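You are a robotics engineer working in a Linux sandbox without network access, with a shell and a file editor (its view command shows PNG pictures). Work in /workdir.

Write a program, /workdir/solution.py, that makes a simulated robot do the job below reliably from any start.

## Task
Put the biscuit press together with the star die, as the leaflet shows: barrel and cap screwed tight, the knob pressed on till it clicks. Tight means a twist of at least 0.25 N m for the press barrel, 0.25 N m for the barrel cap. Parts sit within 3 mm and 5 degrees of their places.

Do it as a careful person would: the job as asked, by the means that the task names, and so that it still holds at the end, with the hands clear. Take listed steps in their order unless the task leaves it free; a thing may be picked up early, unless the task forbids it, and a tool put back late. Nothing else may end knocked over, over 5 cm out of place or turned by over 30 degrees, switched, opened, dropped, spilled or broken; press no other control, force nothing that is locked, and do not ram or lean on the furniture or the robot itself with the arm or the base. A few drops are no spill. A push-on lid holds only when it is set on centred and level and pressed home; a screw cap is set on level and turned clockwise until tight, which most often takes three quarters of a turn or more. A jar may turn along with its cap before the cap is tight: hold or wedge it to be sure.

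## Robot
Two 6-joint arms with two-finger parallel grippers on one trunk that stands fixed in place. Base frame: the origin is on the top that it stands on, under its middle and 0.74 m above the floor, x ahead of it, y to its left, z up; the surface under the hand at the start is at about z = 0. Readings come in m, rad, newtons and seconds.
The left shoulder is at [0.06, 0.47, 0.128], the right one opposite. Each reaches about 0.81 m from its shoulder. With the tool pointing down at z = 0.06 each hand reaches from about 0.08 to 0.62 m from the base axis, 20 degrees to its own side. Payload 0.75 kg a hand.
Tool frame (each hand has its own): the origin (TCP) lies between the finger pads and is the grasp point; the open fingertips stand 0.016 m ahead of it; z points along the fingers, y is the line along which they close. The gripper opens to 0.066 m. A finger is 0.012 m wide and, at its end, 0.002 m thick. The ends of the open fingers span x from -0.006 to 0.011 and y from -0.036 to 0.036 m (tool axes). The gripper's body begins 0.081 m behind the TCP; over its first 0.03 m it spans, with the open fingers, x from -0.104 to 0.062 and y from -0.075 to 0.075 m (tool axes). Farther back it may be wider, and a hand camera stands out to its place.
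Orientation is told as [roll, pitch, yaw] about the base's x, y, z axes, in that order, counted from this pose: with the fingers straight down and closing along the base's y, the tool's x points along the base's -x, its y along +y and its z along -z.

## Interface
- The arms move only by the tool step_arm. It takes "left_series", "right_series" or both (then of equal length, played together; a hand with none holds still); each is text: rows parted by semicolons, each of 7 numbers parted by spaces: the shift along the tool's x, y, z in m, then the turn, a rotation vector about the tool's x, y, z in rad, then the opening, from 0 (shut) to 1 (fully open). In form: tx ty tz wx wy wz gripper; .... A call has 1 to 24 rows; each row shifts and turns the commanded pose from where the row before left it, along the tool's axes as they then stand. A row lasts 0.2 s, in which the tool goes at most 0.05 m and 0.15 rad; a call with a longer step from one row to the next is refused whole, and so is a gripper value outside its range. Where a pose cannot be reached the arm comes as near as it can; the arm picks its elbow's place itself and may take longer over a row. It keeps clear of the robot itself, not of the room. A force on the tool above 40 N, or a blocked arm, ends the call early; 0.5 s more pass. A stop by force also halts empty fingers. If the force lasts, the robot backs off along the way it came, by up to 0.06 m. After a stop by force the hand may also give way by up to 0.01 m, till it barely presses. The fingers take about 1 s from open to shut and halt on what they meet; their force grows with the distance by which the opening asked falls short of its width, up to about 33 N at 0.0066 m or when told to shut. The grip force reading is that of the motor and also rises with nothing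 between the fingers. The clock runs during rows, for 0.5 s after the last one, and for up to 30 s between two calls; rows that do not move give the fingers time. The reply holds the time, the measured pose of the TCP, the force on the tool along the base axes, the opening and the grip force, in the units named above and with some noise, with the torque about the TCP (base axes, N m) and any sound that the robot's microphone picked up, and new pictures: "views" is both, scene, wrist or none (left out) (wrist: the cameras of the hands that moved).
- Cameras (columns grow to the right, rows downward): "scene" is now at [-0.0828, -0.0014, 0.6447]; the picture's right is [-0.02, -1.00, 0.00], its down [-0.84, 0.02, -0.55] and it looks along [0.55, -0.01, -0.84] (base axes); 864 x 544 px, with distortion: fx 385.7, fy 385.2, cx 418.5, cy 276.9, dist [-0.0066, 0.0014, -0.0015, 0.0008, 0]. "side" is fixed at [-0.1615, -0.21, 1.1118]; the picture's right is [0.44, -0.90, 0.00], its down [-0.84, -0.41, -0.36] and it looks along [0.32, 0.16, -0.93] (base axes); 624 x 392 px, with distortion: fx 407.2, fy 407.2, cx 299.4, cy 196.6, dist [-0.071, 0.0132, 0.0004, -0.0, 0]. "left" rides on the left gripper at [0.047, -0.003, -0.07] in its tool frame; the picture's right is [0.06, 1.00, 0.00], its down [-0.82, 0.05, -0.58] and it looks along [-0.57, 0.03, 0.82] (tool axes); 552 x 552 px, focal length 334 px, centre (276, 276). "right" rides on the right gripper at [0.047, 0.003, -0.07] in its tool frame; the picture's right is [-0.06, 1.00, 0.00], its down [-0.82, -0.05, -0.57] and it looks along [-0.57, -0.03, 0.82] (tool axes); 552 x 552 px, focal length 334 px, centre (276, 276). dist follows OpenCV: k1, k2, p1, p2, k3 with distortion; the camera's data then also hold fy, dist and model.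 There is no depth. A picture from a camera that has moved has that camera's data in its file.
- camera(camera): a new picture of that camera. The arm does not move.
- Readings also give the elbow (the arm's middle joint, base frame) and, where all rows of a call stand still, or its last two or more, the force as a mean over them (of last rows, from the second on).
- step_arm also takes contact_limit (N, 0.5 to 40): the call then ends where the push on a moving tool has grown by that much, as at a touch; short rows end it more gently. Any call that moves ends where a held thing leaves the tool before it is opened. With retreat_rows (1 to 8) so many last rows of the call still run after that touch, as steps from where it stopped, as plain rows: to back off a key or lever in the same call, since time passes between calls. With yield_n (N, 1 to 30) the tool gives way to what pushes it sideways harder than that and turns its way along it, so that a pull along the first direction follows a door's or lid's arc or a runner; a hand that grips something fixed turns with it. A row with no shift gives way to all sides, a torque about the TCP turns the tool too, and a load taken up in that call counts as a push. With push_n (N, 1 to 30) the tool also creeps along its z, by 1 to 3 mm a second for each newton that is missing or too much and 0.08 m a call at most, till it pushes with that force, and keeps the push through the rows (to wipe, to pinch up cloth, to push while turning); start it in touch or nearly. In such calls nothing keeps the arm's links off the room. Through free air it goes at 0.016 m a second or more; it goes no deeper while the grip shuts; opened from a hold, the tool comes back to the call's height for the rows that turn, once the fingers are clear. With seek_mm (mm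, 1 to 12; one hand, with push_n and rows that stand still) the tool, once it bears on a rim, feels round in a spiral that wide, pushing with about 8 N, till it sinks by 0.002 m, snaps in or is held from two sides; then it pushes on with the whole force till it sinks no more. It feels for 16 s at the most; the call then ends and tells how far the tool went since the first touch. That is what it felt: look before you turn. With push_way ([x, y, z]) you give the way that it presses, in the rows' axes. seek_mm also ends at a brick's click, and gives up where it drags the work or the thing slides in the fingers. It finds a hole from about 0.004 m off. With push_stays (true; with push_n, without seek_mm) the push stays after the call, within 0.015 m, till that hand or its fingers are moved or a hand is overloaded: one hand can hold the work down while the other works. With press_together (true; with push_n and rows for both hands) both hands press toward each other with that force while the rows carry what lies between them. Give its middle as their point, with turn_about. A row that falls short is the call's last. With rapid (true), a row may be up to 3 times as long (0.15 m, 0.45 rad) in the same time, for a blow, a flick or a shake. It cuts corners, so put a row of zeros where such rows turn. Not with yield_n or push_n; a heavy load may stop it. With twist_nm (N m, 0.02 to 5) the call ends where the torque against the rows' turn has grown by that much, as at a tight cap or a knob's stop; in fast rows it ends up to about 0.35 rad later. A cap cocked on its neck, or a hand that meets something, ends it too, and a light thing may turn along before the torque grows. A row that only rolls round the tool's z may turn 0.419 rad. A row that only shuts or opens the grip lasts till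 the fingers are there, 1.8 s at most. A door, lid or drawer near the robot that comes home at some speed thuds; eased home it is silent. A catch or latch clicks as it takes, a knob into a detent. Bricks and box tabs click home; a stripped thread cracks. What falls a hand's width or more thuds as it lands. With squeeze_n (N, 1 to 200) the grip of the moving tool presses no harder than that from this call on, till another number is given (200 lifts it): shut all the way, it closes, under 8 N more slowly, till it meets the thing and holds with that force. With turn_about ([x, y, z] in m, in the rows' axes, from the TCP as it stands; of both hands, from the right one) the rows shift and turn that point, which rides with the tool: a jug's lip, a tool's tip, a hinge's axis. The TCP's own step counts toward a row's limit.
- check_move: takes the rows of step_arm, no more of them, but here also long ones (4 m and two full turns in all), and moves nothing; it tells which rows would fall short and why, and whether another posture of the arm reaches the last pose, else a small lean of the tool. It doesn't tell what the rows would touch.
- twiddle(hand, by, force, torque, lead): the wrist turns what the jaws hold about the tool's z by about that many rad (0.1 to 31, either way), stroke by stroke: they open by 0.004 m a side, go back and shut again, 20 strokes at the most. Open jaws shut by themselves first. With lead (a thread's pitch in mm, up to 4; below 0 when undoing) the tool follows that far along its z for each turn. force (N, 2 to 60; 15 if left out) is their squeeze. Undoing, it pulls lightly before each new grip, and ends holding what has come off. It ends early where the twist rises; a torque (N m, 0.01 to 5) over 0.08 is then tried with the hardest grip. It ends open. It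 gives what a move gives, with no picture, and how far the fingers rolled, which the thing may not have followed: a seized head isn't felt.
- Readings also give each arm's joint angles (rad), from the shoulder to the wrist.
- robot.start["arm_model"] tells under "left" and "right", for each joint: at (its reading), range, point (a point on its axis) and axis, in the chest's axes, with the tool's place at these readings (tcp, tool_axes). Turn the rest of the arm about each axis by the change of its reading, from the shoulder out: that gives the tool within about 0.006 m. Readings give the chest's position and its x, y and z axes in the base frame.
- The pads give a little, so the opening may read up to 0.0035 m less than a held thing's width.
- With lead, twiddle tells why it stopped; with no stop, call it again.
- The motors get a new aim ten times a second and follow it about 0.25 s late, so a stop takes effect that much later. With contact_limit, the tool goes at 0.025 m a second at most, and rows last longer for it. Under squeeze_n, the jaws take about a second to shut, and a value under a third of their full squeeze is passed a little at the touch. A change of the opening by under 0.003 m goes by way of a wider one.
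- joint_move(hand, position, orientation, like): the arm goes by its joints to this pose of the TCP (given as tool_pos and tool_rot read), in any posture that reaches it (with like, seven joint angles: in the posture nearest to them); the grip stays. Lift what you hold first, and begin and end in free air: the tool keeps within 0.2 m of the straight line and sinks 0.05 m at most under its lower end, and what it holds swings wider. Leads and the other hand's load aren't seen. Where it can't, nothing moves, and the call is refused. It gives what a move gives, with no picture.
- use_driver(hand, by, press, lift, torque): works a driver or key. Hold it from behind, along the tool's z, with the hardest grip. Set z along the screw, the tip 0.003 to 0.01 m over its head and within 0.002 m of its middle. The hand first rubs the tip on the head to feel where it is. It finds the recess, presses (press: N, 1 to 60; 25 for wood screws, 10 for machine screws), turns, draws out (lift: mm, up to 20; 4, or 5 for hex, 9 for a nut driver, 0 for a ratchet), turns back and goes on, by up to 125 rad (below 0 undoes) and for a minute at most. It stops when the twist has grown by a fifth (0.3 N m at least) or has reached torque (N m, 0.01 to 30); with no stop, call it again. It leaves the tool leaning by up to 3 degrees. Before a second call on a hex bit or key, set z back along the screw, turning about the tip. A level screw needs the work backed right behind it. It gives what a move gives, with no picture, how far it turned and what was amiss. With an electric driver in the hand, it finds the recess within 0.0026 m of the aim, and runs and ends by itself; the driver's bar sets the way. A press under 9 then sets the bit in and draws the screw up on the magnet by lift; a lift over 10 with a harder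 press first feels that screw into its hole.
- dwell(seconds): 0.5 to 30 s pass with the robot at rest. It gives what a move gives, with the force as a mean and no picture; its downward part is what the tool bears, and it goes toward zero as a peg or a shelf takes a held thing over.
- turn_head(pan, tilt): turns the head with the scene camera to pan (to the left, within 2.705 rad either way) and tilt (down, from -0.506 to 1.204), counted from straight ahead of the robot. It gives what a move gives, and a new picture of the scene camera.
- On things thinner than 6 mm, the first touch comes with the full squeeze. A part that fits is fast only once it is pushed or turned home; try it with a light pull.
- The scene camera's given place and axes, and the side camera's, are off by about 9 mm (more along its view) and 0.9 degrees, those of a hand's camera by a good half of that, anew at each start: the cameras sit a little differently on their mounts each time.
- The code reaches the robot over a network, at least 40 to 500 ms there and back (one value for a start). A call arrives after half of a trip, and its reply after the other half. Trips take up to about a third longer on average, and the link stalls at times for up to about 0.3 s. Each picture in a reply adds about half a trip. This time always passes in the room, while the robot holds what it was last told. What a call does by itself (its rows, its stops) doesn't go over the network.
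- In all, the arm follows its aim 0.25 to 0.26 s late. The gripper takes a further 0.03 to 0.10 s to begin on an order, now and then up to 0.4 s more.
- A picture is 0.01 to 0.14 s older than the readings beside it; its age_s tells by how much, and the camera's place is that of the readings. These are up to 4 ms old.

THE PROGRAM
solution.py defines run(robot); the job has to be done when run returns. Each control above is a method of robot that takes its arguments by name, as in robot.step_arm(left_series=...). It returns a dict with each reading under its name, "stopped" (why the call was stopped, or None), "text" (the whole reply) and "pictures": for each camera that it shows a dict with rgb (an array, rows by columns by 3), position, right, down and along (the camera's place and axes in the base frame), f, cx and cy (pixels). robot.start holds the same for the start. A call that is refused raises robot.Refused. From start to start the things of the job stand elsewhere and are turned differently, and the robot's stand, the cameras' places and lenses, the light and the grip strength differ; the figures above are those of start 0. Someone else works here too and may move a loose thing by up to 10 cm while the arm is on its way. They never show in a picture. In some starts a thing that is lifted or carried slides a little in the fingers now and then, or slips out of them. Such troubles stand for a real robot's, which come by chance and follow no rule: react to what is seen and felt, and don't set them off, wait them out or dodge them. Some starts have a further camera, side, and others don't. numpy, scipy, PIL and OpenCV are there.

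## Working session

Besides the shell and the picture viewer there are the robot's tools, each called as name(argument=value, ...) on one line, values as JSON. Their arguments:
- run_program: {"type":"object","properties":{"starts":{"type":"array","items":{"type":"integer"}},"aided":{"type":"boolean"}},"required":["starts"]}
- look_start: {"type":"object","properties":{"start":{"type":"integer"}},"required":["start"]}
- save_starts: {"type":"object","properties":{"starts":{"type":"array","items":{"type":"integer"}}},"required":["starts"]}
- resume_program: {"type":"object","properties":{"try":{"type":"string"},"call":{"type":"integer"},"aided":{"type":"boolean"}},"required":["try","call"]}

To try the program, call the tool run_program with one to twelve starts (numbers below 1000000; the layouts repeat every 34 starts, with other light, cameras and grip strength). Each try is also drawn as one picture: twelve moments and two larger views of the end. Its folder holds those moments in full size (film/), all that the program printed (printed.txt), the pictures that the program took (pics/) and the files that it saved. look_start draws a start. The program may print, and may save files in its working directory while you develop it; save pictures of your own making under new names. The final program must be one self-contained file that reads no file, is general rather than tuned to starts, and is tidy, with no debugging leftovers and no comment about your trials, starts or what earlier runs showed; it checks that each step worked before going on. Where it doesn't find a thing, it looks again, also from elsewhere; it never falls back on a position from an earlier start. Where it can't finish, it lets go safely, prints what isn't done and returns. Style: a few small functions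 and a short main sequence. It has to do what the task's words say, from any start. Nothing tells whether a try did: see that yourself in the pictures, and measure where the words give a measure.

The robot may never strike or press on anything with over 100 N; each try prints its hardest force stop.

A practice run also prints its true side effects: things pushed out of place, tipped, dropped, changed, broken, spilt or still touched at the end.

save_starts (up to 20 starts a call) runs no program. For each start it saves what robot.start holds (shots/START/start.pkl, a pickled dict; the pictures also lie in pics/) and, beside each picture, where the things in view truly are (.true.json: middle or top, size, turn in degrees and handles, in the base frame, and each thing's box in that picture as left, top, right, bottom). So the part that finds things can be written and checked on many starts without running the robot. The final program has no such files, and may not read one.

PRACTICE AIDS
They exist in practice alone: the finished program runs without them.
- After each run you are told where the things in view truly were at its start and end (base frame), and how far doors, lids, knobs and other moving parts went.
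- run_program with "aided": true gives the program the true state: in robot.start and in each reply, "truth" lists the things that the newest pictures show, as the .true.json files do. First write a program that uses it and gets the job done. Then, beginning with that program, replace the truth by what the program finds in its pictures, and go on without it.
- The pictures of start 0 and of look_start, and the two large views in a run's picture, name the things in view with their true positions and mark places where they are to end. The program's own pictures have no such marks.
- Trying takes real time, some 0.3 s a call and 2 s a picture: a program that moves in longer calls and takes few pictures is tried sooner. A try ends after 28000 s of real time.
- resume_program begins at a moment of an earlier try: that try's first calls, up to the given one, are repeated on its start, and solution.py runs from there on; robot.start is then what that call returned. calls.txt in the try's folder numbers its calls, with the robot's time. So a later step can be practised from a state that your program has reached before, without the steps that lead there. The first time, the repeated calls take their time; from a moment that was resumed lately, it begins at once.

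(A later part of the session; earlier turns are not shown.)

```bash
cd /workdir; cat build.sh; wc -l src/*.py dev/*.py; cat src/a_geometry.py src/b_shapes.py
```

```text
#!/bin/bash
# build.sh [devtail]  -> solution.py ; dev/sol.py is the importable copy
cd /workdir; cat src/*.py > dev/sol.py; cp dev/sol.py solution.py
if [ -n "$1" ]; then cat dev/hooks.py "$1" >> solution.py; fi
python3 -m pyflakes dev/sol.py 2>/dev/null; python3 -c "import ast;ast.parse(open('/workdir/solution.py').read())"
   152 src/a_geometry.py
   100 src/b_shapes.py
   144 src/c_vision.py
   184 src/d_arm.py
    82 src/e_room.py
   134 src/f_calibrate.py
    77 src/g_survey.py
   123 src/h_bench.py
   122 src/i_plan.py
   158 src/j_moves.py
   195 src/k_steps.py
    46 dev/ba.py
    64 dev/boardfit.py
    12 dev/cal0.py
     7 dev/d1.py
    16 dev/e1.py
    19 dev/e10.py
    11 dev/e11.py
    28 dev/e12.py
    20 dev/e13.py
    19 dev/e14.py
    16 dev/e15.py
    16 dev/e2.py
    10 dev/e3.py
    10 dev/e4.py
    21 dev/e5.py
    22 dev/e6.py
    18 dev/e7.py
    19 dev/e7b.py
    26 dev/e8.py
     8 dev/e9.py
    21 dev/geo.py
    21 dev/grip.py
   101 dev/hooks.py
   120 dev/hooks_old.py
    50 dev/kin.py
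    58 dev/mock.py
     1 dev/none.py
    27 dev/off.py
     6 dev/p5.py
     8 dev/p7.py
     6 dev/p8.py
     8 dev/plot.py
    24 dev/prof.py
  1471 dev/sol.py
     6 dev/t1.py
     9 dev/t2.py
    16 dev/t3.py
    18 dev/t4.py
     7 dev/t5.py
  3857 total
"""Puts the biscuit press together with the star die, in the leaflet's order.

The arms first calibrate themselves on the two boards. Every part is then found by matching its
outline in the pictures, and all moves are checked against a model of what stands on the table.
Lengths are in metres, except in the tables of shapes; poses are 4 x 4 matrices in the base frame.
"""
import contextlib
import functools
import itertools

import cv2
import numpy as np
from scipy.spatial import ConvexHull
from scipy.spatial.transform import Rotation

MM = 0.001
DEG = np.pi / 180
X, Y, Z = np.eye(3)


class Trouble(Exception):
    """A step did not work; the text says what was seen or felt."""


class NoRoom(Trouble):
    """No way was found to handle the part of this name."""

    def __init__(self, name):
        super().__init__(f"there is no room to handle the {name}")
        self.name = name


# ---------------------------------------------------------------- poses and kinematics

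def turn(vector):
    return cv2.Rodrigues(np.asarray(vector, float))[0]


def turn_vector(rotation):
    return Rotation.from_matrix(rotation).as_rotvec()


def pose(rotation=np.eye(3), position=(0, 0, 0)):
    result = np.eye(4)
    result[:3, :3], result[:3, 3] = rotation, position
    return result


def shift(vector):
    return pose(position=vector)


def nudge(six):
    """The pose given by a shift and a rotation vector."""
    return pose(turn(six[3:]), six[:3])


def inverse(frame):
    return pose(frame[:3, :3].T, -frame[:3, :3].T @ frame[:3, 3])


def apply(frame, points):
    return np.asarray(points) @ frame[:3, :3].T + frame[:3, 3]


def norm(vectors):
    return np.linalg.norm(vectors, axis=-1)


def unit(vectors):
    return vectors / (norm(vectors)[..., None] + 1e-12)


def heading(angle):
    return np.stack([np.cos(angle), np.sin(angle), 0 * angle], -1)


def corners(*ranges):
    return np.array(list(itertools.product(*ranges)), float)


def level(x, y, yaw, z=0.0):
    return pose(turn(Z * yaw), (x, y, z))


def between(start, end, share):
    """The pose that lies this share of the straight way from start to end."""
    return pose(turn(turn_vector(end[:3, :3] @ start[:3, :3].T) * share) @ start[:3, :3],
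                start[:3, 3] + (end[:3, 3] - start[:3, 3]) * share)


def difference(start, end):
    return np.r_[end[:3, 3] - start[:3, 3], turn_vector(end[:3, :3] @ start[:3, :3].T)]


def lean(frame):
    """The angle between a part's axis and the vertical."""
    return np.arccos(np.clip(frame[2, 2], -1, 1))


DOWN = np.diag([-1.0, 1.0, -1.0])
SHOULDER = {"left": np.array([0.06, 0.47, 0.1283]), "right": np.array([0.06, -0.47, 0.1283])}
JOINT_SIGNS = {"left": np.array([-1, 1, 1, -1, 1, -1]), "right": np.ones(6)}
JOINT_AXES = np.array([Z, Y, Y, Z, Y, Z])
JOINT_STEPS = np.array([[0, 0, 0], [0, 0, 0], [0.05955, 0, 0.3], [0, 0, 0.2], [0, 0, 0.1], [0, 0, 0.2]])
JOINT_LOW = np.array([-2.0, -1.5, 0.45, -2.9, -1.7, -2.93])
JOINT_HIGH = np.array([2.0, 1.17, 2.95, 2.9, 2.12, 2.93])


def tool_rotation(azimuth, tilt=0.0):
    """Fingers down, closing across the azimuth, and tilted to point toward it."""
    return turn(Z * azimuth) @ turn(-Y * tilt) @ DOWN


def link_frames(hand, joints):
    """The frames after each joint; the last one is the tool's."""
    frames = [shift(SHOULDER[hand])]
    for axis, step, angle in zip(JOINT_AXES, JOINT_STEPS, joints):
        frames.append(frames[-1] @ pose(turn(axis * angle), step))
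    return frames[1:]


def tool_pose(hand, joints):
    return link_frames(hand, joints)[-1]


def joints_for(hand, tool, near=np.zeros(6)):
    """The elbow-up joint angles for a tool pose, with the wrist's rolls nearest to given ones."""
    wrist = tool[:3, 3] - tool[:3, 2] * JOINT_STEPS[5, 2] - SHOULDER[hand]
    upper, fore = norm(JOINT_STEPS[2]), JOINT_STEPS[3:5, 2].sum()
    crank = np.arctan2(*JOINT_STEPS[2, ::2])
    bend = np.arccos(np.clip((wrist @ wrist - upper ** 2 - fore ** 2) / (2 * upper * fore), -1, 1))
    waist = np.arctan2(wrist[1], wrist[0])
    pitch = np.arctan2(norm(wrist[:2]), wrist[2]) - np.arctan2(fore * np.sin(bend), upper + fore * np.cos(bend))
    rest = (turn(Z * waist) @ turn(Y * (pitch + bend))).T @ tool[:3, :3]
    roll = np.arctan2(rest[1, 2], rest[0, 2])
    roll -= np.pi * np.round((roll - near[3]) / np.pi)
    rest = turn(-Z * roll) @ rest
    spin = np.arctan2(rest[1, 0], rest[1, 1])
    spin -= 2 * np.pi * np.round((spin - near[5]) / (2 * np.pi))
    return np.array([waist, pitch - crank, bend + crank, roll, np.arctan2(rest[0, 2], rest[2, 2]), spin])


def in_range(joints):
    return bool(np.all(joints > JOINT_LOW) and np.all(joints < JOINT_HIGH))


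def slopes(function, x, step=1e-5):
    """A function's value at x and its derivatives there."""
    value = function(x)
    return value, np.stack([(function(x + step * way) - value) / step for way in np.eye(len(x))], -1)


# ---------------------------------------------------------------- shapes

class Shape:
    """A turned part, given by a closed (radius, height) profile in mm and any further straight edges.

    tilts are the angles of its axis, in degrees, at which it may come to lie.
    """

    def __init__(self, colour, profile, tilts=(), lines=()):
        self.colour, self.tilts = colour, tilts
        self.corners = np.array(profile, float).reshape(-1, 2) * MM
        self.sides = np.roll(self.corners, -1, 0) - self.corners
        self.before = np.roll(self.sides, 1, 0)
        self.lines = np.array(lines, float).reshape(-1, 2, 3) * MM
        self.hull = np.vstack([r * heading(np.arange(16) * np.pi / 8) + z * Z for r, z in self.corners] + list(self.lines))
        self.middle = Z * self.hull[:, 2].max() / 2

    def hides(self, points, eye):
        """Which points (in the part's frame) the part itself hides from the eye."""
        ray = unit(eye - points)[:, None]
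        start = points[:, None] + ray * 0.3 * MM
        (r, z), (dr, dz) = self.corners.T, self.sides.T
        a = dz * r + dr * (start[..., 2] - z)
        b = dr * ray[..., 2]
        qa = dz ** 2 * (ray[..., :2] ** 2).sum(-1) - b ** 2 + 1e-18
        qb = dz ** 2 * (ray * start)[..., :2].sum(-1) - a * b
        qc = dz ** 2 * (start[..., :2] ** 2).sum(-1) - a ** 2
        gap = qb ** 2 - qa * qc + np.where(dz == 0, 1e-9 * qb ** 2, -(qa * 0.4 * MM) ** 2)
        hidden = np.zeros(len(points), bool)
        for sign in (1, -1):
            reach = (-qb + sign * np.sqrt(np.maximum(gap, 0))) / qa
            hit = start + ray * reach[..., None]
            along = ((norm(hit[..., :2]) - r) * dr + (hit[..., 2] - z) * dz) / (dr ** 2 + dz ** 2)
            hidden |= ((gap >= 0) & (reach > 0) & (along > 0) & (along < 1)).any(1)
        return hidden

    def edges(self, eye, spacing):
        """Points on the edges that show from the eye, and the edges' directions, in the part's frame."""
        points, ways = [], []
        away, azimuth = norm(eye[:2]), np.arctan2(eye[1], eye[0])

        def straight(a, b):
            count = int(norm(b - a) / spacing + 0.5)
            points.append(a + np.outer((np.arange(count) + 0.5) / max(count, 1), b - a))
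            ways.append(np.tile(unit(b - a), (count, 1)))

        for (r, z), side, before in zip(self.corners, self.sides, self.before):
            if r > 0 and before[0] * side[1] > before[1] * side[0]:
                angle = np.linspace(0, 2 * np.pi, max(10, int(2 * np.pi * r / spacing)), endpoint=False)
                facing = [s[1] * (away * np.cos(angle) - r) - s[0] * (eye[2] - z) > 0 for s in (side, before)]
                sharp = unit(side) @ unit(before) < 0.65
                angle = azimuth + angle[(facing[0] != facing[1]) | (sharp & facing[0])]
                points.append(r * heading(angle) + z * Z)
                ways.append(heading(angle + np.pi / 2))
            touch = r + side[0] * (eye[2] - z) / side[1] if side[1] > 0 else np.inf
            for sign in (1, -1) if abs(touch) < away else ():
                out = heading(azimuth + sign * np.arccos(touch / away))
                straight(r * out + z * Z, (r + side[0]) * out + (z + side[1]) * Z)
        for a, b in self.lines:
            straight(a, b)
        points, ways = np.vstack(points), np.vstack(ways)
        seen = ~self.hides(points, eye)
        return points[seen], ways[seen]

    def skin(self, spacing):
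        """Points spread over the part's surface."""
        rings = list(self.lines)
        for corner, side in zip(self.corners, self.sides):
            count = int(norm(side) / spacing) + 1
            for r, z in corner + np.outer((np.arange(count) + 0.5) / count, side):
                rings.append(r * heading(np.arange(0, 2 * np.pi - 1e-6, spacing / (r + 1e-6))) + z * Z)
        return np.vstack(rings)


def tube(inner, outer, height):
    return [(inner, 0), (outer, 0), (outer, height), (inner, height)]


def chain(*points):
    return list(zip(points, points[1:]))


WINGS = [line for s in (1, -1) for line in chain((10, 29 * s, 6), (10, 54 * s, 6), (-10, 54 * s, 6), (-10, 29 * s, 6))]
SHAPES = {
    "ring": Shape("red", [(18.75, 0), (28.1, 0), (28.1, 18), (24.5, 18), (24.5, 4), (18.75, 4)], (12,)),
    "die": Shape("yellow", tube(0, 23.7, 4.5), (15,)),
    "barrel": Shape("plain", [(21.9, 0), (23.3, 0), (23.9, 0.8), (23.9, 92), (27.4, 92), (27.4, 95), (23.9, 95),
                              (23.9, 109.2), (23.2, 110), (21.9, 110)], (88,)),
    "plunger": Shape("plain", [(0, 0), (20.4, 0), (20.4, 12.5), (4.45, 12.5), (4.45, 153), (2.9, 155), (0, 155)],
                     (95,)),
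    "grip": Shape("red", tube(24.5, 30, 6), (0,), WINGS),
    "cap": Shape("black", [(24.5, 0), (27.7, 0), (27.7, 16), (5.1, 16), (5.1, 12), (24.5, 12)], (12,)),
    "sleeve": Shape("plain", tube(4.9, 10.1, 24), (90,)),
    "knob": Shape("red", [(4.5, 0), (11, 0), (11, 14), (15, 15.5), (16.7, 18.3), (16.7, 25), (15.4, 27.8), (13, 29),
                          (0, 29), (0, 12), (4.5, 12)], (74,)),
    "flower die": Shape("green", tube(0, 23.7, 4.5)),
    "ribbon die": Shape("blue", tube(0, 23.7, 4.5)),
}
LEAFLET = Shape("plain", [], lines=chain((0, 210, 5), (150, 210, 265), (150, -210, 265), (0, -210, 5), (0, 210, 5)))
```

```bash
cd /workdir; cat src/c_vision.py src/d_arm.py
```

```text
# ---------------------------------------------------------------- pictures

class View:
    """An undistorted picture, the pose of its camera and the pixels that something else covers."""

    def __init__(self, picture):
        rgb = np.ascontiguousarray(picture["rgb"])
        self.focal = np.array([picture["f"], picture.get("fy", picture["f"])])
        self.centre = np.array([picture["cx"], picture["cy"]]) - 0.5
        if "dist" in picture:
            matrix = np.diag([*self.focal, 1.0])
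            matrix[:2, 2] = self.centre
            rgb = cv2.undistort(rgb, matrix, np.array(picture["dist"], float))
        self.rgb = cv2.GaussianBlur(rgb.astype(np.float32), (0, 0), 0.7)
        axes = np.stack([picture["right"], picture["down"], picture["along"]], 1)
        self.camera = pose(Rotation.from_matrix(axes).as_matrix(), picture["position"])
        self.covered = np.ones(rgb.shape[:2], np.float32)
        self.covered[3:-3, 3:-3] = 0
        self.screens = []

    def project(self, points, camera=None):
        local = apply(inverse(self.camera if camera is None else camera), points)
        return local[..., :2] / np.maximum(local[..., 2:], 0.005) * self.focal + self.centre

    def at_height(self, pixels, height):
        """The points of a level plane that these pixels show."""
        rays = np.insert((pixels - self.centre) / self.focal, 2, 1, axis=-1) @ self.camera[:3, :3].T
        eye = self.camera[:3, 3]
        return eye + rays * (height - eye[2]) / np.minimum(rays[..., 2:], -1e-3)

    def cover(self, points, margin=3):
        outline = cv2.convexHull(np.clip(self.project(points), -5000, 5000).astype(np.int32))
        cv2.fillConvexPoly(self.covered, outline, 1)
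        cv2.polylines(self.covered, [outline], True, 1, 2 * margin)

    def shows(self, pixels):
        return sample(self.covered, pixels, 1) == 0

    def across(self, points, ways):
        """The pixels of points on edges, and the edges' normals in the picture."""
        pixels = self.project(points)
        along = unit(self.project(points + ways * 1e-4) - pixels)
        return pixels, along[:, ::-1] * [1, -1]

    def outline(self, shape, place, step):
        """A part's edge points, about step pixels apart: in its own frame, as pixels, and their normals."""
        eye = apply(inverse(place), self.camera[:3, 3])
        points, ways = shape.edges(eye, step * norm(eye - shape.middle) / self.focal[0])
        for other, at in self.screens:
            if other is not shape:
                seen = ~other.hides(apply(inverse(at) @ place, points), apply(inverse(at), self.camera[:3, 3]))
                points, ways = points[seen], ways[seen]
        return (points, *self.across(apply(place, points), ways @ place[:3, :3].T))

    def edge_maps(self):
        """For eight directions of the normal, how near each pixel is to a clear edge (0 to 1)."""
        dx, dy = (cv2.Sobel(self.rgb, -1, *order) / 8 for order in ((1, 0), (0, 1)))
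        normals = heading(np.arange(8) * np.pi / 8).astype(np.float32)
        slope = np.array([norm(dx * nx + dy * ny) for nx, ny, _ in normals])
        maps = np.clip(slope / 4 - 0.25, 0, 1) * np.clip((slope / (slope.max(0) + 1e-3) - 0.85) * 10, 0, 1)
        for k, normal in enumerate(normals[:, 1::-1].round().astype(int)):
            maps[k] *= slope[k] >= np.maximum(np.roll(slope[k], normal, (0, 1)), np.roll(slope[k], -normal, (0, 1)))
            maps[k] = cv2.GaussianBlur(cv2.dilate(maps[k], np.ones((3, 3))), (0, 0), 0.8)
        return maps

    def support(self, pixels, normals):
        """Over the last axis: how much edge lies under these pixels, and how many of them show."""
        column, row = np.moveaxis(np.clip(pixels + 0.5, 0, np.array(self.covered.shape[::-1]) - 1).astype(int), -1, 0)
        way = np.round(np.arctan2(normals[:, 1], normals[:, 0]) * 8 / np.pi).astype(int) % 8
        seen = 1 - self.covered[row, column]
        return np.array([(self.edge_maps[way, row, column] * seen).sum(-1), seen.sum(-1)])

    def nearest_edges(self, pixels, normals, spread):
        """For each pixel, the distance along its normal to the likeliest edge, and that edge's strength."""
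        reach = int(3 * spread) + 2
        offsets = np.arange(-reach - 1, reach + 1.1, 0.5)
        profile = sample(self.rgb, pixels[:, None] + normals[:, None] * offsets[:, None], 0)
        slope = norm(profile[:, 2:] - profile[:, :-2])
        before, middle, after = slope[:, :-2], slope[:, 1:-1], slope[:, 2:]
        offsets = offsets[2:-2] + 0.25 * (before - after) / np.minimum(before - 2 * middle + after, -1e-6)
        merit = np.log(np.minimum(middle, 60) + 1e-3) - (offsets / spread) ** 2 / 2
        merit[(middle < before) | (middle < after)] = -np.inf
        best = np.arange(len(pixels)), merit.argmax(1)
        found = np.isfinite(merit[best])
        return np.where(found, offsets[best], 0), middle[best] * found


def sample(image, pixels, outside):
    count = pixels.size // 2
    grid = np.resize(pixels.astype(np.float32).ravel(), (count // 512 + 1, 512, 2))
    values = cv2.remap(image, grid, None, cv2.INTER_LINEAR, borderValue=[outside] * 3)
    return values.reshape(-1, *image.shape[2:])[:count].reshape(pixels.shape[:-1] + image.shape[2:])


def scan(shape, views, place, shifts):
    """How well the part's outline lies on edges after each of these shifts."""
    found, seen, count = np.zeros((3, len(shifts)))
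    for view in views:
        points, _, normals = view.outline(shape, place, 4)
        support = view.support(view.project(apply(place, points) + shifts[:, None]), normals)
        found, seen, count = found + support[0], seen + support[1], count + len(points)
    return (found + 0.3 * (count - seen)) / np.maximum(count, 1)


def fit(shape, views, guess, doubt, pivot, x=np.zeros(6), coarse=()):
    """Moves a part onto the edges nearby; doubt tells how far it may shift and turn in the pivot's frame.

    Returns its pose and the share of its outline that lies on edges.
    """
    doubt = np.asarray(doubt) + 1e-9

    def moved(x):
        return pivot @ nudge(x) @ inverse(pivot) @ guess

    for spread in (*coarse, 3, 2, 1.5, 1, 1, 0.7, 0.7):
        matrix, pull, hits, count = np.diag(doubt ** -2), -x / doubt ** 2, 0.0, 5.0
        for view in views:
            points, pixels, normals = view.outline(shape, moved(x), 4)
            seen = view.shows(pixels)
            points, pixels, normals = points[seen], pixels[seen], normals[seen]
            miss, strength = view.nearest_edges(pixels, normals, spread)
            slope = slopes(lambda x: (view.project(apply(moved(x), points)) * normals).sum(1), x)[1]
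            weight = strength / (strength + 8) / (1 + (miss / spread) ** 2) ** 2 / spread ** 2 / 4
            matrix += slope.T @ (slope * weight[:, None])
            pull += slope.T @ (miss * weight)
            hits += (abs(miss) < 1.2) @ np.clip(strength / 8, 0, 1) + 0.05 * (~seen).sum()
            count += seen.sum() + 0.15 * (~seen).sum()
        x = x + np.linalg.solve(matrix, pull)
    return moved(x), hits / count


def locate(shape, views, guess, doubt, pivot=None):
    """Like fit, but it first searches as far as three times the doubt."""
    pivot = shift(guess[:3, 3]) if pivot is None else pivot
    steps = [np.linspace(-3 * size, 3 * size, 1 + 2 * min(int(size / (0.3 * MM)), 20)) for size in doubt[:3]]
    shifts = np.array(list(itertools.product(*steps)))
    scores, results = scan(shape, views, guess, shifts @ pivot[:3, :3].T), []
    for _ in range(3):
        best = shifts[scores.argmax()]
        results.append(fit(shape, views, guess, doubt, pivot, np.r_[best, 0, 0, 0]))
        scores[norm(shifts - best) < 2 * MM] = 0
    return max(results, key=lambda result: result[1])


# ---------------------------------------------------------------- the arms

MOUNT = {"left": nudge([0.0473, -0.00285, -0.07005, -0.4899, -0.4614, 1.4589]),
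         "right": nudge([0.0473, 0.00285, -0.07005, -0.4691, -0.4976, 1.5737])}
FULL_OPENING = 0.066
SLACK = np.array([0, 0.06, 0.03, 0, -0.06, 0])
HAND_BLOCKS = [corners((-30, 30), (-75, 75), (-105, -75)) * MM, corners((37, 62), (-14, 14), (-92, -65)) * MM,
               corners((-110, -30), (-25, 25), (-150, -100)) * MM]


def fingers(width):
    """The corners of the two fingers in the tool's frame."""
    tip, root = corners((-2, 9), (0, 2), [16.5]), corners((-28, 28), (5, 29), [-55])
    finger = np.stack([root, tip], 1).reshape(8, 3) * MM + Y * width / 2
    return [finger, finger * [1, -1, 1]]


def filled(block):
    """Points spread through a block that is given by its eight corners."""
    block = block.reshape(2, 2, 2, 3)
    shares = [np.linspace(0, 1, int(norm(np.diff(block, axis=k)).max() / (15 * MM)) + 2) for k in range(3)]
    return np.einsum("ai,bj,ck,ijkx->abcx", *[np.c_[1 - share, share] for share in shares], block).reshape(-1, 3)


@functools.lru_cache(None)
def hand_balls(width):
    """Points that stand for the hand, in the tool's frame, and how much room each of them needs."""
    groups = [(filled(finger), 3.5 * MM) for finger in fingers(width)]
    groups += [(filled(block), 10 * MM) for block in HAND_BLOCKS] + [(np.outer(np.arange(12, 22), -Z / 100), 45 * MM)]
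    return np.vstack([points for points, _ in groups]), np.concatenate([[room] * len(p) for p, room in groups])


class Arm:
    """One arm. It takes and gives true poses: errors holds those of its joints, base and camera mount."""

    def __init__(self, robot, hand, readings):
        self.robot, self.hand, self.readings = robot, hand, readings
        self.errors, self.opening, self.heard = np.zeros(18), FULL_OPENING, ""
        self.load = {}  # the carried parts' poses in the tool's frame, the gripped one first
        self.home = joints_for(hand, pose(DOWN, SHOULDER[hand] + [0.22, 0, 0.17]))

    def reading(self, name):
        return np.array(self.readings[f"{self.hand}_{name}"])

    def call(self, control, may_stop=False, **arguments):
        """Works one of the robot's controls; returns why it stopped early, where it may."""
        try:
            reply = getattr(self.robot, control)(**arguments)
        except self.robot.Refused as refusal:
            raise Trouble(f"the {self.hand} arm refused a move: {refusal}") from None
        self.readings.update(reply)
        self.heard += str(reply.get("heard", ""))
        if reply["stopped"] and not may_stop:
            raise Trouble(reply["stopped"])
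        return reply["stopped"]

    def base(self, errors):
        return shift(SHOULDER[self.hand]) @ nudge(errors[6:12]) @ shift(-SHOULDER[self.hand])

    def true_pose(self, joints, errors=None):
        errors = self.errors if errors is None else errors
        return self.base(errors) @ tool_pose(self.hand, joints + errors[:6])

    def camera(self, joints, errors=None):
        errors = self.errors if errors is None else errors
        return self.true_pose(joints, errors) @ MOUNT[self.hand] @ nudge(errors[12:])

    def solve(self, tool, near=np.zeros(6)):
        return joints_for(self.hand, inverse(self.base(self.errors)) @ tool, near + self.errors[:6]) - self.errors[:6]

    @property
    def joints(self):
        """The joint readings, made finer by the reading of the tool's position."""
        rough = np.delete(self.reading("joint angles"), 2) * JOINT_SIGNS[self.hand]
        position, slope = slopes(lambda joints: tool_pose(self.hand, joints)[:3, 3], rough)
        return rough + np.linalg.pinv(slope) @ (self.reading("tool_pos") - position)

    @property
    def tool(self):
        return self.true_pose(self.joints)

    def swing(self, goal):
        """Goes straight to these joint angles."""
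        start = self.joints
        for joints in np.linspace(start, goal, int(np.max(abs(goal - start) / [0.6, 0.6, 0.6, 1, 1, 2])) + 2)[1:]:
            tool = tool_pose(self.hand, joints)
            self.call("joint_move", hand=self.hand, position=tool[:3, 3].tolist(),
                      orientation=Rotation.from_matrix(tool[:3, :3] @ DOWN).as_euler("xyz").tolist(),
                      like=np.insert(joints * JOINT_SIGNS[self.hand], 2, 0).tolist())

    def play(self, rows, **options):
        for first in range(0, len(rows), 24):
            series = "; ".join(" ".join(f"{x:.6f}" for x in [*row, self.opening / FULL_OPENING])
                               for row in rows[first:first + 24])
            stopped = self.call("step_arm", **{f"{self.hand}_series": series}, **options)
            if stopped:
                return stopped
        return None

    def follow(self, path, pace=1.0):
        """Takes the tool through the poses of these joint angles."""
        rows, last = [], tool_pose(self.hand, self.joints)
        for joints in path:
            start, end = last, tool_pose(self.hand, joints)
            way = difference(start, end)
            count = int(max(norm(way[:3]) / 0.03, norm(way[3:]) / 0.13) / pace) + 1
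            for share in np.arange(1, count + 1) / count:
                step, last = inverse(last) @ between(start, end, share), between(start, end, share)
                rows.append([*step[:3, 3], *turn_vector(step[:3, :3])])
        self.play(rows)

    def line(self, target, pace=0.5):
        start, joints = self.tool, self.joints
        count = int(norm(difference(start, target)) / 0.1) + 1
        self.follow([self.solve(between(start, target, (k + 1) / count), joints) for k in range(count)], pace)

    def hover(self, target):
        """Comes down to the target with the slack of shoulder and elbow taken up."""
        self.line(shift(Z * 0.015) @ target)
        self.follow([self.joints - SLACK, self.joints], 0.5)
        self.line(target, 0.3)

    def creep(self, target, point=np.zeros(3), way=-Z, least=1.5 * MM, push=4.0):
        """Goes to the target in small steps and keeps a point of the tool in line; something in the way ends it.

        Returns the distance that is left.
        """
        unanswered, forces = 0.0, []
        while True:
            miss = apply(target, point) - apply(self.tool, point)
            left = miss @ way
            forces.append(-self.reading("wrist_force") @ way)
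            if left < 0.4 * MM or unanswered > 5 * MM or (unanswered > 0 and forces[-1] > np.median(forces) + push):
                return left
            step = np.clip(left / 4, least, 8 * MM)
            self.line(shift(0.6 * (miss - left * way) + step * way) @ self.tool, 1)
            gone = left - (apply(target, point) - apply(self.tool, point)) @ way
            unanswered = max(0, unanswered + min(step, 2 * MM) - 2.5 * max(gone, 0))

    def seek(self):
        """Presses lightly downward and feels round till the load sinks in."""
        self.play([np.zeros(6)] * 3, push_n=6, seek_mm=4, push_way=(-self.tool[2, :3]).tolist(), may_stop=True)

    def ease(self):
        """Takes the weight of the arm off what it rests on."""
        for _ in range(8):
            if self.reading("wrist_force")[2] < 3:
                break
            self.line(shift(Z * min(self.reading("wrist_force")[2] - 1, 15) * 0.6 * MM) @ self.tool, 1)

    def grip(self, width):
        self.opening = min(width, FULL_OPENING)
        self.play([np.zeros(6)])

    def view(self, picture):
        view = View(picture)
        view.joints, view.camera = self.joints, self.camera(self.joints)
        for finger in fingers(self.reading("width")):
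            view.cover(apply(self.tool, finger), 6)
        return view

    def look(self):
        self.call("dwell", seconds=0.5)
        return self.view(self.robot.camera(camera=self.hand)["pictures"][self.hand])

    @property
    def gripped(self):
        return next(iter(self.load))

    @property
    def held(self):
        return self.load[self.gripped]

    def carried(self, tool):
        return {name: tool @ held for name, held in self.load.items()}

    def blocks(self):
        """The corners of convex blocks that hold the hand and the forearm."""
        frames = self.base(self.errors) @ link_frames(self.hand, self.joints + self.errors[:6])
        cube, joints = corners(*[(-0.035, 0.035)] * 3), [frames[2][:3, 3], frames[4][:3, 3], apply(self.tool, -0.14 * Z)]
        return ([apply(self.tool, block) for block in HAND_BLOCKS + fingers(self.reading("width"))]
                + [np.vstack([cube + start, cube + end]) for start, end in chain(*joints)])
```

```bash
cd /workdir; cat src/e_room.py src/f_calibrate.py
```

```text
# ---------------------------------------------------------------- keeping clear

def solid(points):
    """The planes that bound the convex hull of these points."""
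    return np.unique(ConvexHull(points).equations.round(6), axis=0)


def column(centres, radius):
    """Points on level circles about these centres."""
    return np.vstack([radius * heading(np.arange(12) * np.pi / 6) + centre for centre in centres])


FLOOR = np.array([[0, 0, 1, 3 * MM]])
TRUNK = [column([[0, 0, 0], [0, 0, 0.045]], 0.048), column([[0, 0, 0.04], [-0.16, 0, 0.55]], 0.03)]
TRUNK += [column(corners([back, 0.06], [y], [0, top]), radius)
          for y in (0.47, -0.47) for back, radius, top in ((-0.1, 0.108, 0.022), (0.05, 0.075, 0.15))]
LIFTS = [0, 0.12, 0.25, 0.45]


class Room:
    """The free room of one arm among convex solids, with its fingers this far apart and a load in them."""

    def __init__(self, arm, solids, width=FULL_OPENING, load=()):
        self.arm, self.planes = arm, np.vstack(solids).astype(np.float32)
        self.firsts = np.cumsum([0] + [len(planes) for planes in solids[:-1]])
        points, needs = hand_balls(round(width, 3))
        self.points = np.vstack([points, *load])
        self.needs = np.r_[needs, np.full(len(self.points) - len(points), 2 * MM), [45 * MM] * 10]

    def distances(self, points):
        """For each solid, about how far each point lies outside it."""
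        return np.maximum.reduceat(self.planes[:, :3] @ points.T.astype(np.float32) + self.planes[:, 3:], self.firsts)

    def gaps(self, joints):
        """The room that is to spare toward each solid."""
        frames = self.arm.base(self.arm.errors) @ link_frames(self.arm.hand, joints + self.arm.errors[:6])
        forearm = np.linspace(frames[2][:3, 3], frames[4][:3, 3], 10)
        return (self.distances(np.vstack([apply(frames[-1], self.points), forearm])) - self.needs).min(1)

    def clearance(self, joints):
        return self.gaps(joints).min()

    def posture(self, tool, near=np.zeros(6)):
        """The joint angles for a tool pose, or None where it is out of reach or the wrist nearly straight."""
        joints = self.arm.solve(tool, near)
        return joints if in_range(joints) and abs(joints[4] + self.arm.errors[4]) > 0.25 else None

    def strain(self, tool, retreat):
        """How cramped it is to come to a tool pose from a point that far off; infinite where it cannot be done."""
        joints, worst = np.zeros(6), 0.0
        for share in np.linspace(0, 1, 3 + int(norm(retreat) / 0.05)):
            joints = self.posture(shift(retreat * share) @ tool, joints)
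            gaps = -np.ones(1) if joints is None else self.gaps(joints)
            if gaps.min() < -3.5 * MM:
                return np.inf
            limits = np.r_[joints - JOINT_LOW, JOINT_HIGH - joints, abs(joints[4]) - 0.25]
            worst = max(worst, np.exp(-gaps / 0.008).sum() + np.exp(-limits / 0.2).sum() + 0.1 * joints[3] ** 2)
        return worst

    def travel(self, goal):
        """Swings to these joint angles, raising the arm as far as the way needs."""
        if goal is None:
            raise Trouble(f"the {self.arm.hand} arm cannot reach that far")
        start, best = self.arm.joints, (-np.inf, None)
        wanted = min(25 * MM, self.clearance(start), self.clearance(goal)) - MM
        for tucked, (up, down) in itertools.product((0, 0.5, 1), sorted(itertools.product(LIFTS, LIFTS), key=sum)):
            first, last = start - np.eye(6)[1] * up, goal - np.eye(6)[1] * down
            middle = (first + last) / 2
            middle[1:3] += tucked * (self.arm.home - middle)[1:3]
            path = [first] * (up > 0) + [middle] * (tucked > 0) + [last] * (down > 0) + [goal]
            room = min(self.clearance(joints) for a, b in zip([start] + path, path)
                       for joints in np.linspace(a, b, int(np.max(abs(b - a) / [1, 1, 1, 2, 2, 4]) / 0.04) + 2))
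            if room > best[0] and all(map(in_range, path)):
                best = room, path
            if best[0] >= wanted:
                break
        if best[0] < min(wanted, 0):
            raise Trouble(f"the {self.arm.hand} arm finds no free way")
        for joints in best[1]:
            self.arm.swing(joints)


# ---------------------------------------------------------------- calibration on the boards

BOARD_SIZES = np.array([[0.2, 0.22], [0.2, 0.17]])
BOARD_TOP, BOARD_ROUNDING = 8 * MM, 2 * MM
ARM_DOUBTS = np.r_[0.03, 0.012, 0.012, 0.07, 0.03, 0.05, [0.004] * 3, [0.006] * 3, [0.004] * 3, [0.008] * 3]
DOUBTS = np.r_[ARM_DOUBTS, ARM_DOUBTS, [0.008] * 3, [0.015] * 3, [0.02, 0.02, 0.1] * 2]


def tealness(view):
    """Higher on the boards than on the table, and not a number on things of other colours."""
    red, green, blue = np.moveaxis(view.rgb + 4, -1, 0)
    teal = np.log(green / red)
    teal[(green < 45) | (blue < green / 2) | (teal < -0.35) | (teal > 0.55) | (view.covered > 0)] = np.nan
    return teal


def find_boards(view):
    """The rough place (x, y, yaw) of each board."""
    grid = corners(np.arange(-0.1, 0.65, 0.004), np.arange(-0.6, 0.6, 0.004), [BOARD_TOP]).reshape(-1, 300, 3)
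    teal = sample(tealness(view), view.project(grid), np.nan)
    plan = np.nan_to_num(np.clip((teal - np.nanpercentile(teal, 30)) / 0.08 - 1, -1, 1))
    window, boards = corners(*[np.arange(-45, 46) * 0.004] * 2, [0]).reshape(91, 91, 3), []
    for size in BOARD_SIZES:
        tries = []
        for yaw in np.arange(-30, 31, 3) * DEG:
            outside = (abs(window @ turn(Z * yaw))[..., :2] - size / 2).max(-1)
            score = cv2.filter2D(plan, -1, -np.sign(outside) * (abs(outside) < 0.024), borderType=cv2.BORDER_CONSTANT)
            tries.append((score.max(), *grid.reshape(-1, 3)[score.argmax(), :2], yaw))
        boards.append(max(tries)[1:])
        plan[(abs(apply(inverse(level(*boards[-1])), grid))[..., :2] < size / 2).all(-1)] = -1
    return np.array(boards)


def board_edges(boards, eye):
    """Points where the sight lines graze the boards' far edges, and the ways out over those edges."""
    points, outs = [], []
    for board, size in zip(boards, BOARD_SIZES):
        for out, along in ((X, Y), (-X, Y), (Y, X), (-Y, X)):
            edge = (out + np.outer(np.linspace(-0.9, 0.9, 20), along)) * np.r_[size / 2, 0]
            points.append(apply(level(*board, BOARD_TOP), edge))
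            outs.append(np.tile(turn(Z * board[2]) @ out, (20, 1)))
    points, outs = np.vstack(points), np.vstack(outs)
    ahead, below = ((points - eye) * outs).sum(1, keepdims=True), eye[2] - BOARD_TOP
    return points + BOARD_ROUNDING * (unit(outs * below + Z * ahead) - outs - Z), outs, ahead[:, 0] > 0.003


def measure_boards(view, boards, reach):
    """Which of the boards' edge points are found within reach pixels, where, and the edges' normals."""
    points, outs, far = board_edges(boards, view.camera[:3, 3])
    pixels, normals = view.across(points, np.cross(outs, Z))
    normals *= np.sign((normals * (view.project(points + outs * MM) - pixels)).sum(1, keepdims=True))
    profile = sample(tealness(view), pixels[:, None] + normals[:, None] * np.arange(-reach - 4, reach + 5)[:, None], np.nan)
    windows = np.lib.stride_tricks.sliding_window_view(profile, 9, axis=1)
    drop = np.nan_to_num(windows[..., :4].mean(2) - windows[..., 5:].mean(2))
    best = windows[np.arange(len(points)), drop.argmax(1)]
    inside, outside = best[:, :3].mean(1), best[:, 6:].mean(1)
    fine = (best[:, 2:7].sum(1) - 5 * outside) / (inside - outside + 1e-9) - 2.5
    found = (drop.max(1) > 0.1) & (abs(fine) < 1.5) & (far | (reach > 10))
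    return found, (pixels + normals * (drop.argmax(1) - reach + fine)[:, None])[found], normals[found]


def adjust(arms, scene, views, boards):
    """Finds the errors of the arms and of the scene camera, and the boards' places, that explain the pictures.

    Returns the boards' places and the median miss in pixels for each camera.
    """
    x, given = np.zeros(len(DOUBTS)), scene.camera
    cameras = [(scene, 2, lambda x: given @ nudge(x[36:42]))]
    cameras += [(view, k, lambda x, k=k, view=view: arms[k].camera(view.joints, x[18 * k:18 * k + 18]))
                for k in range(2) for view in views[k]]
    for reach in (60, 40, 25, 15, 8, 5, 3, 3, 3):
        matrix, pull, misses = np.diag(DOUBTS ** -2), -x / DOUBTS ** 2, [[], [], []]
        for view, k, camera in cameras:
            view.camera = camera(x)
            found, pixels, normals = measure_boards(view, boards + x[42:].reshape(2, 3), reach)

            def offsets(x):
                points = board_edges(boards + x[42:].reshape(2, 3), view.camera[:3, 3])[0][found]
                return ((view.project(points, camera(x)) - pixels) * normals).sum(1)

            miss, slope = slopes(offsets, x)
            spread = max(reach / 3 - 0.6, 0.4)
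            weight = 1 / (spread ** 2 + miss ** 2) / 4
            matrix += slope.T @ (slope * weight[:, None])
            pull -= slope.T @ (miss * weight)
            misses[k] += list(abs(miss))
        x = x + np.linalg.solve(matrix, pull)
    for view, _, camera in cameras:
        view.camera = camera(x)
    arms[0].errors, arms[1].errors = x[:18], x[18:36]
    return boards + x[42:].reshape(2, 3), [np.median(miss) if len(miss) > 40 else np.inf for miss in misses]


def board_views(room, boards, count, random):
    """Pictures of the boards from many postures of an arm."""
    arm, view, postures = room.arm, room.arm.look(), []
    for _ in range(5000):
        place = [random.uniform(0.08, 0.42), np.sign(SHOULDER[arm.hand][1]) * random.uniform(-0.1, 0.42), 0.235]
        slant = turn(heading(random.uniform(0, 2 * np.pi)) * random.uniform(10, 45) * DEG)
        joints = room.posture(pose(slant @ tool_rotation(random.uniform(0, 2 * np.pi)), place))
        if joints is not None and abs(joints[3]) < 1.1 and len(postures) < count and room.clearance(joints) > 0.02:
            camera = arm.camera(joints)
            points, outs, far = board_edges(boards, camera[:3, 3])
            seen = far & view.shows(view.project(points, camera)) & (norm(points - camera[:3, 3]) < 0.55)
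            if abs(outs[seen, :2]).sum(0).min() > 16:
                postures.append(joints)
    views = []
    for joints in sorted(postures, key=lambda joints: joints[5]):
        room.travel(joints)
        views.append(arm.look())
    room.travel(arm.home)
    return views


def back_wall(boards, gap):
    return np.array([[-1, 0, 0, boards[:, 0].mean() + gap]])


def calibrate(robot, arms, random):
    """Calibrates both arms and the scene camera; returns the boards' places and the pictures, the scene's first."""
    for arm in arms:
        arm.swing(arm.home)
    scene = View(robot.turn_head(pan=0.0, tilt=1.13)["pictures"]["scene"])
    boards = find_boards(scene)
    x = boards[:, 0].mean()
    behind = solid(np.vstack([corners([x + 0.09, x + 0.4], [-0.5, 0.5], [0]), corners([x + 0.2, x + 0.4], [-0.5, 0.5], [0.28])]))
    solids = [FLOOR - [0, 0, 0, 0.17], behind, back_wall(boards, 0.36)] + [solid(points) for points in TRUNK]
    views = [board_views(Room(arm, solids), boards, 12, random) for arm in arms]
    boards, misses = adjust(arms, scene, views, boards)
    if max(misses) > 0.5:
        raise Trouble("the pictures of the boards do not agree")
    return boards, [scene] + [view for pair in zip(*views) for view in pair]
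```

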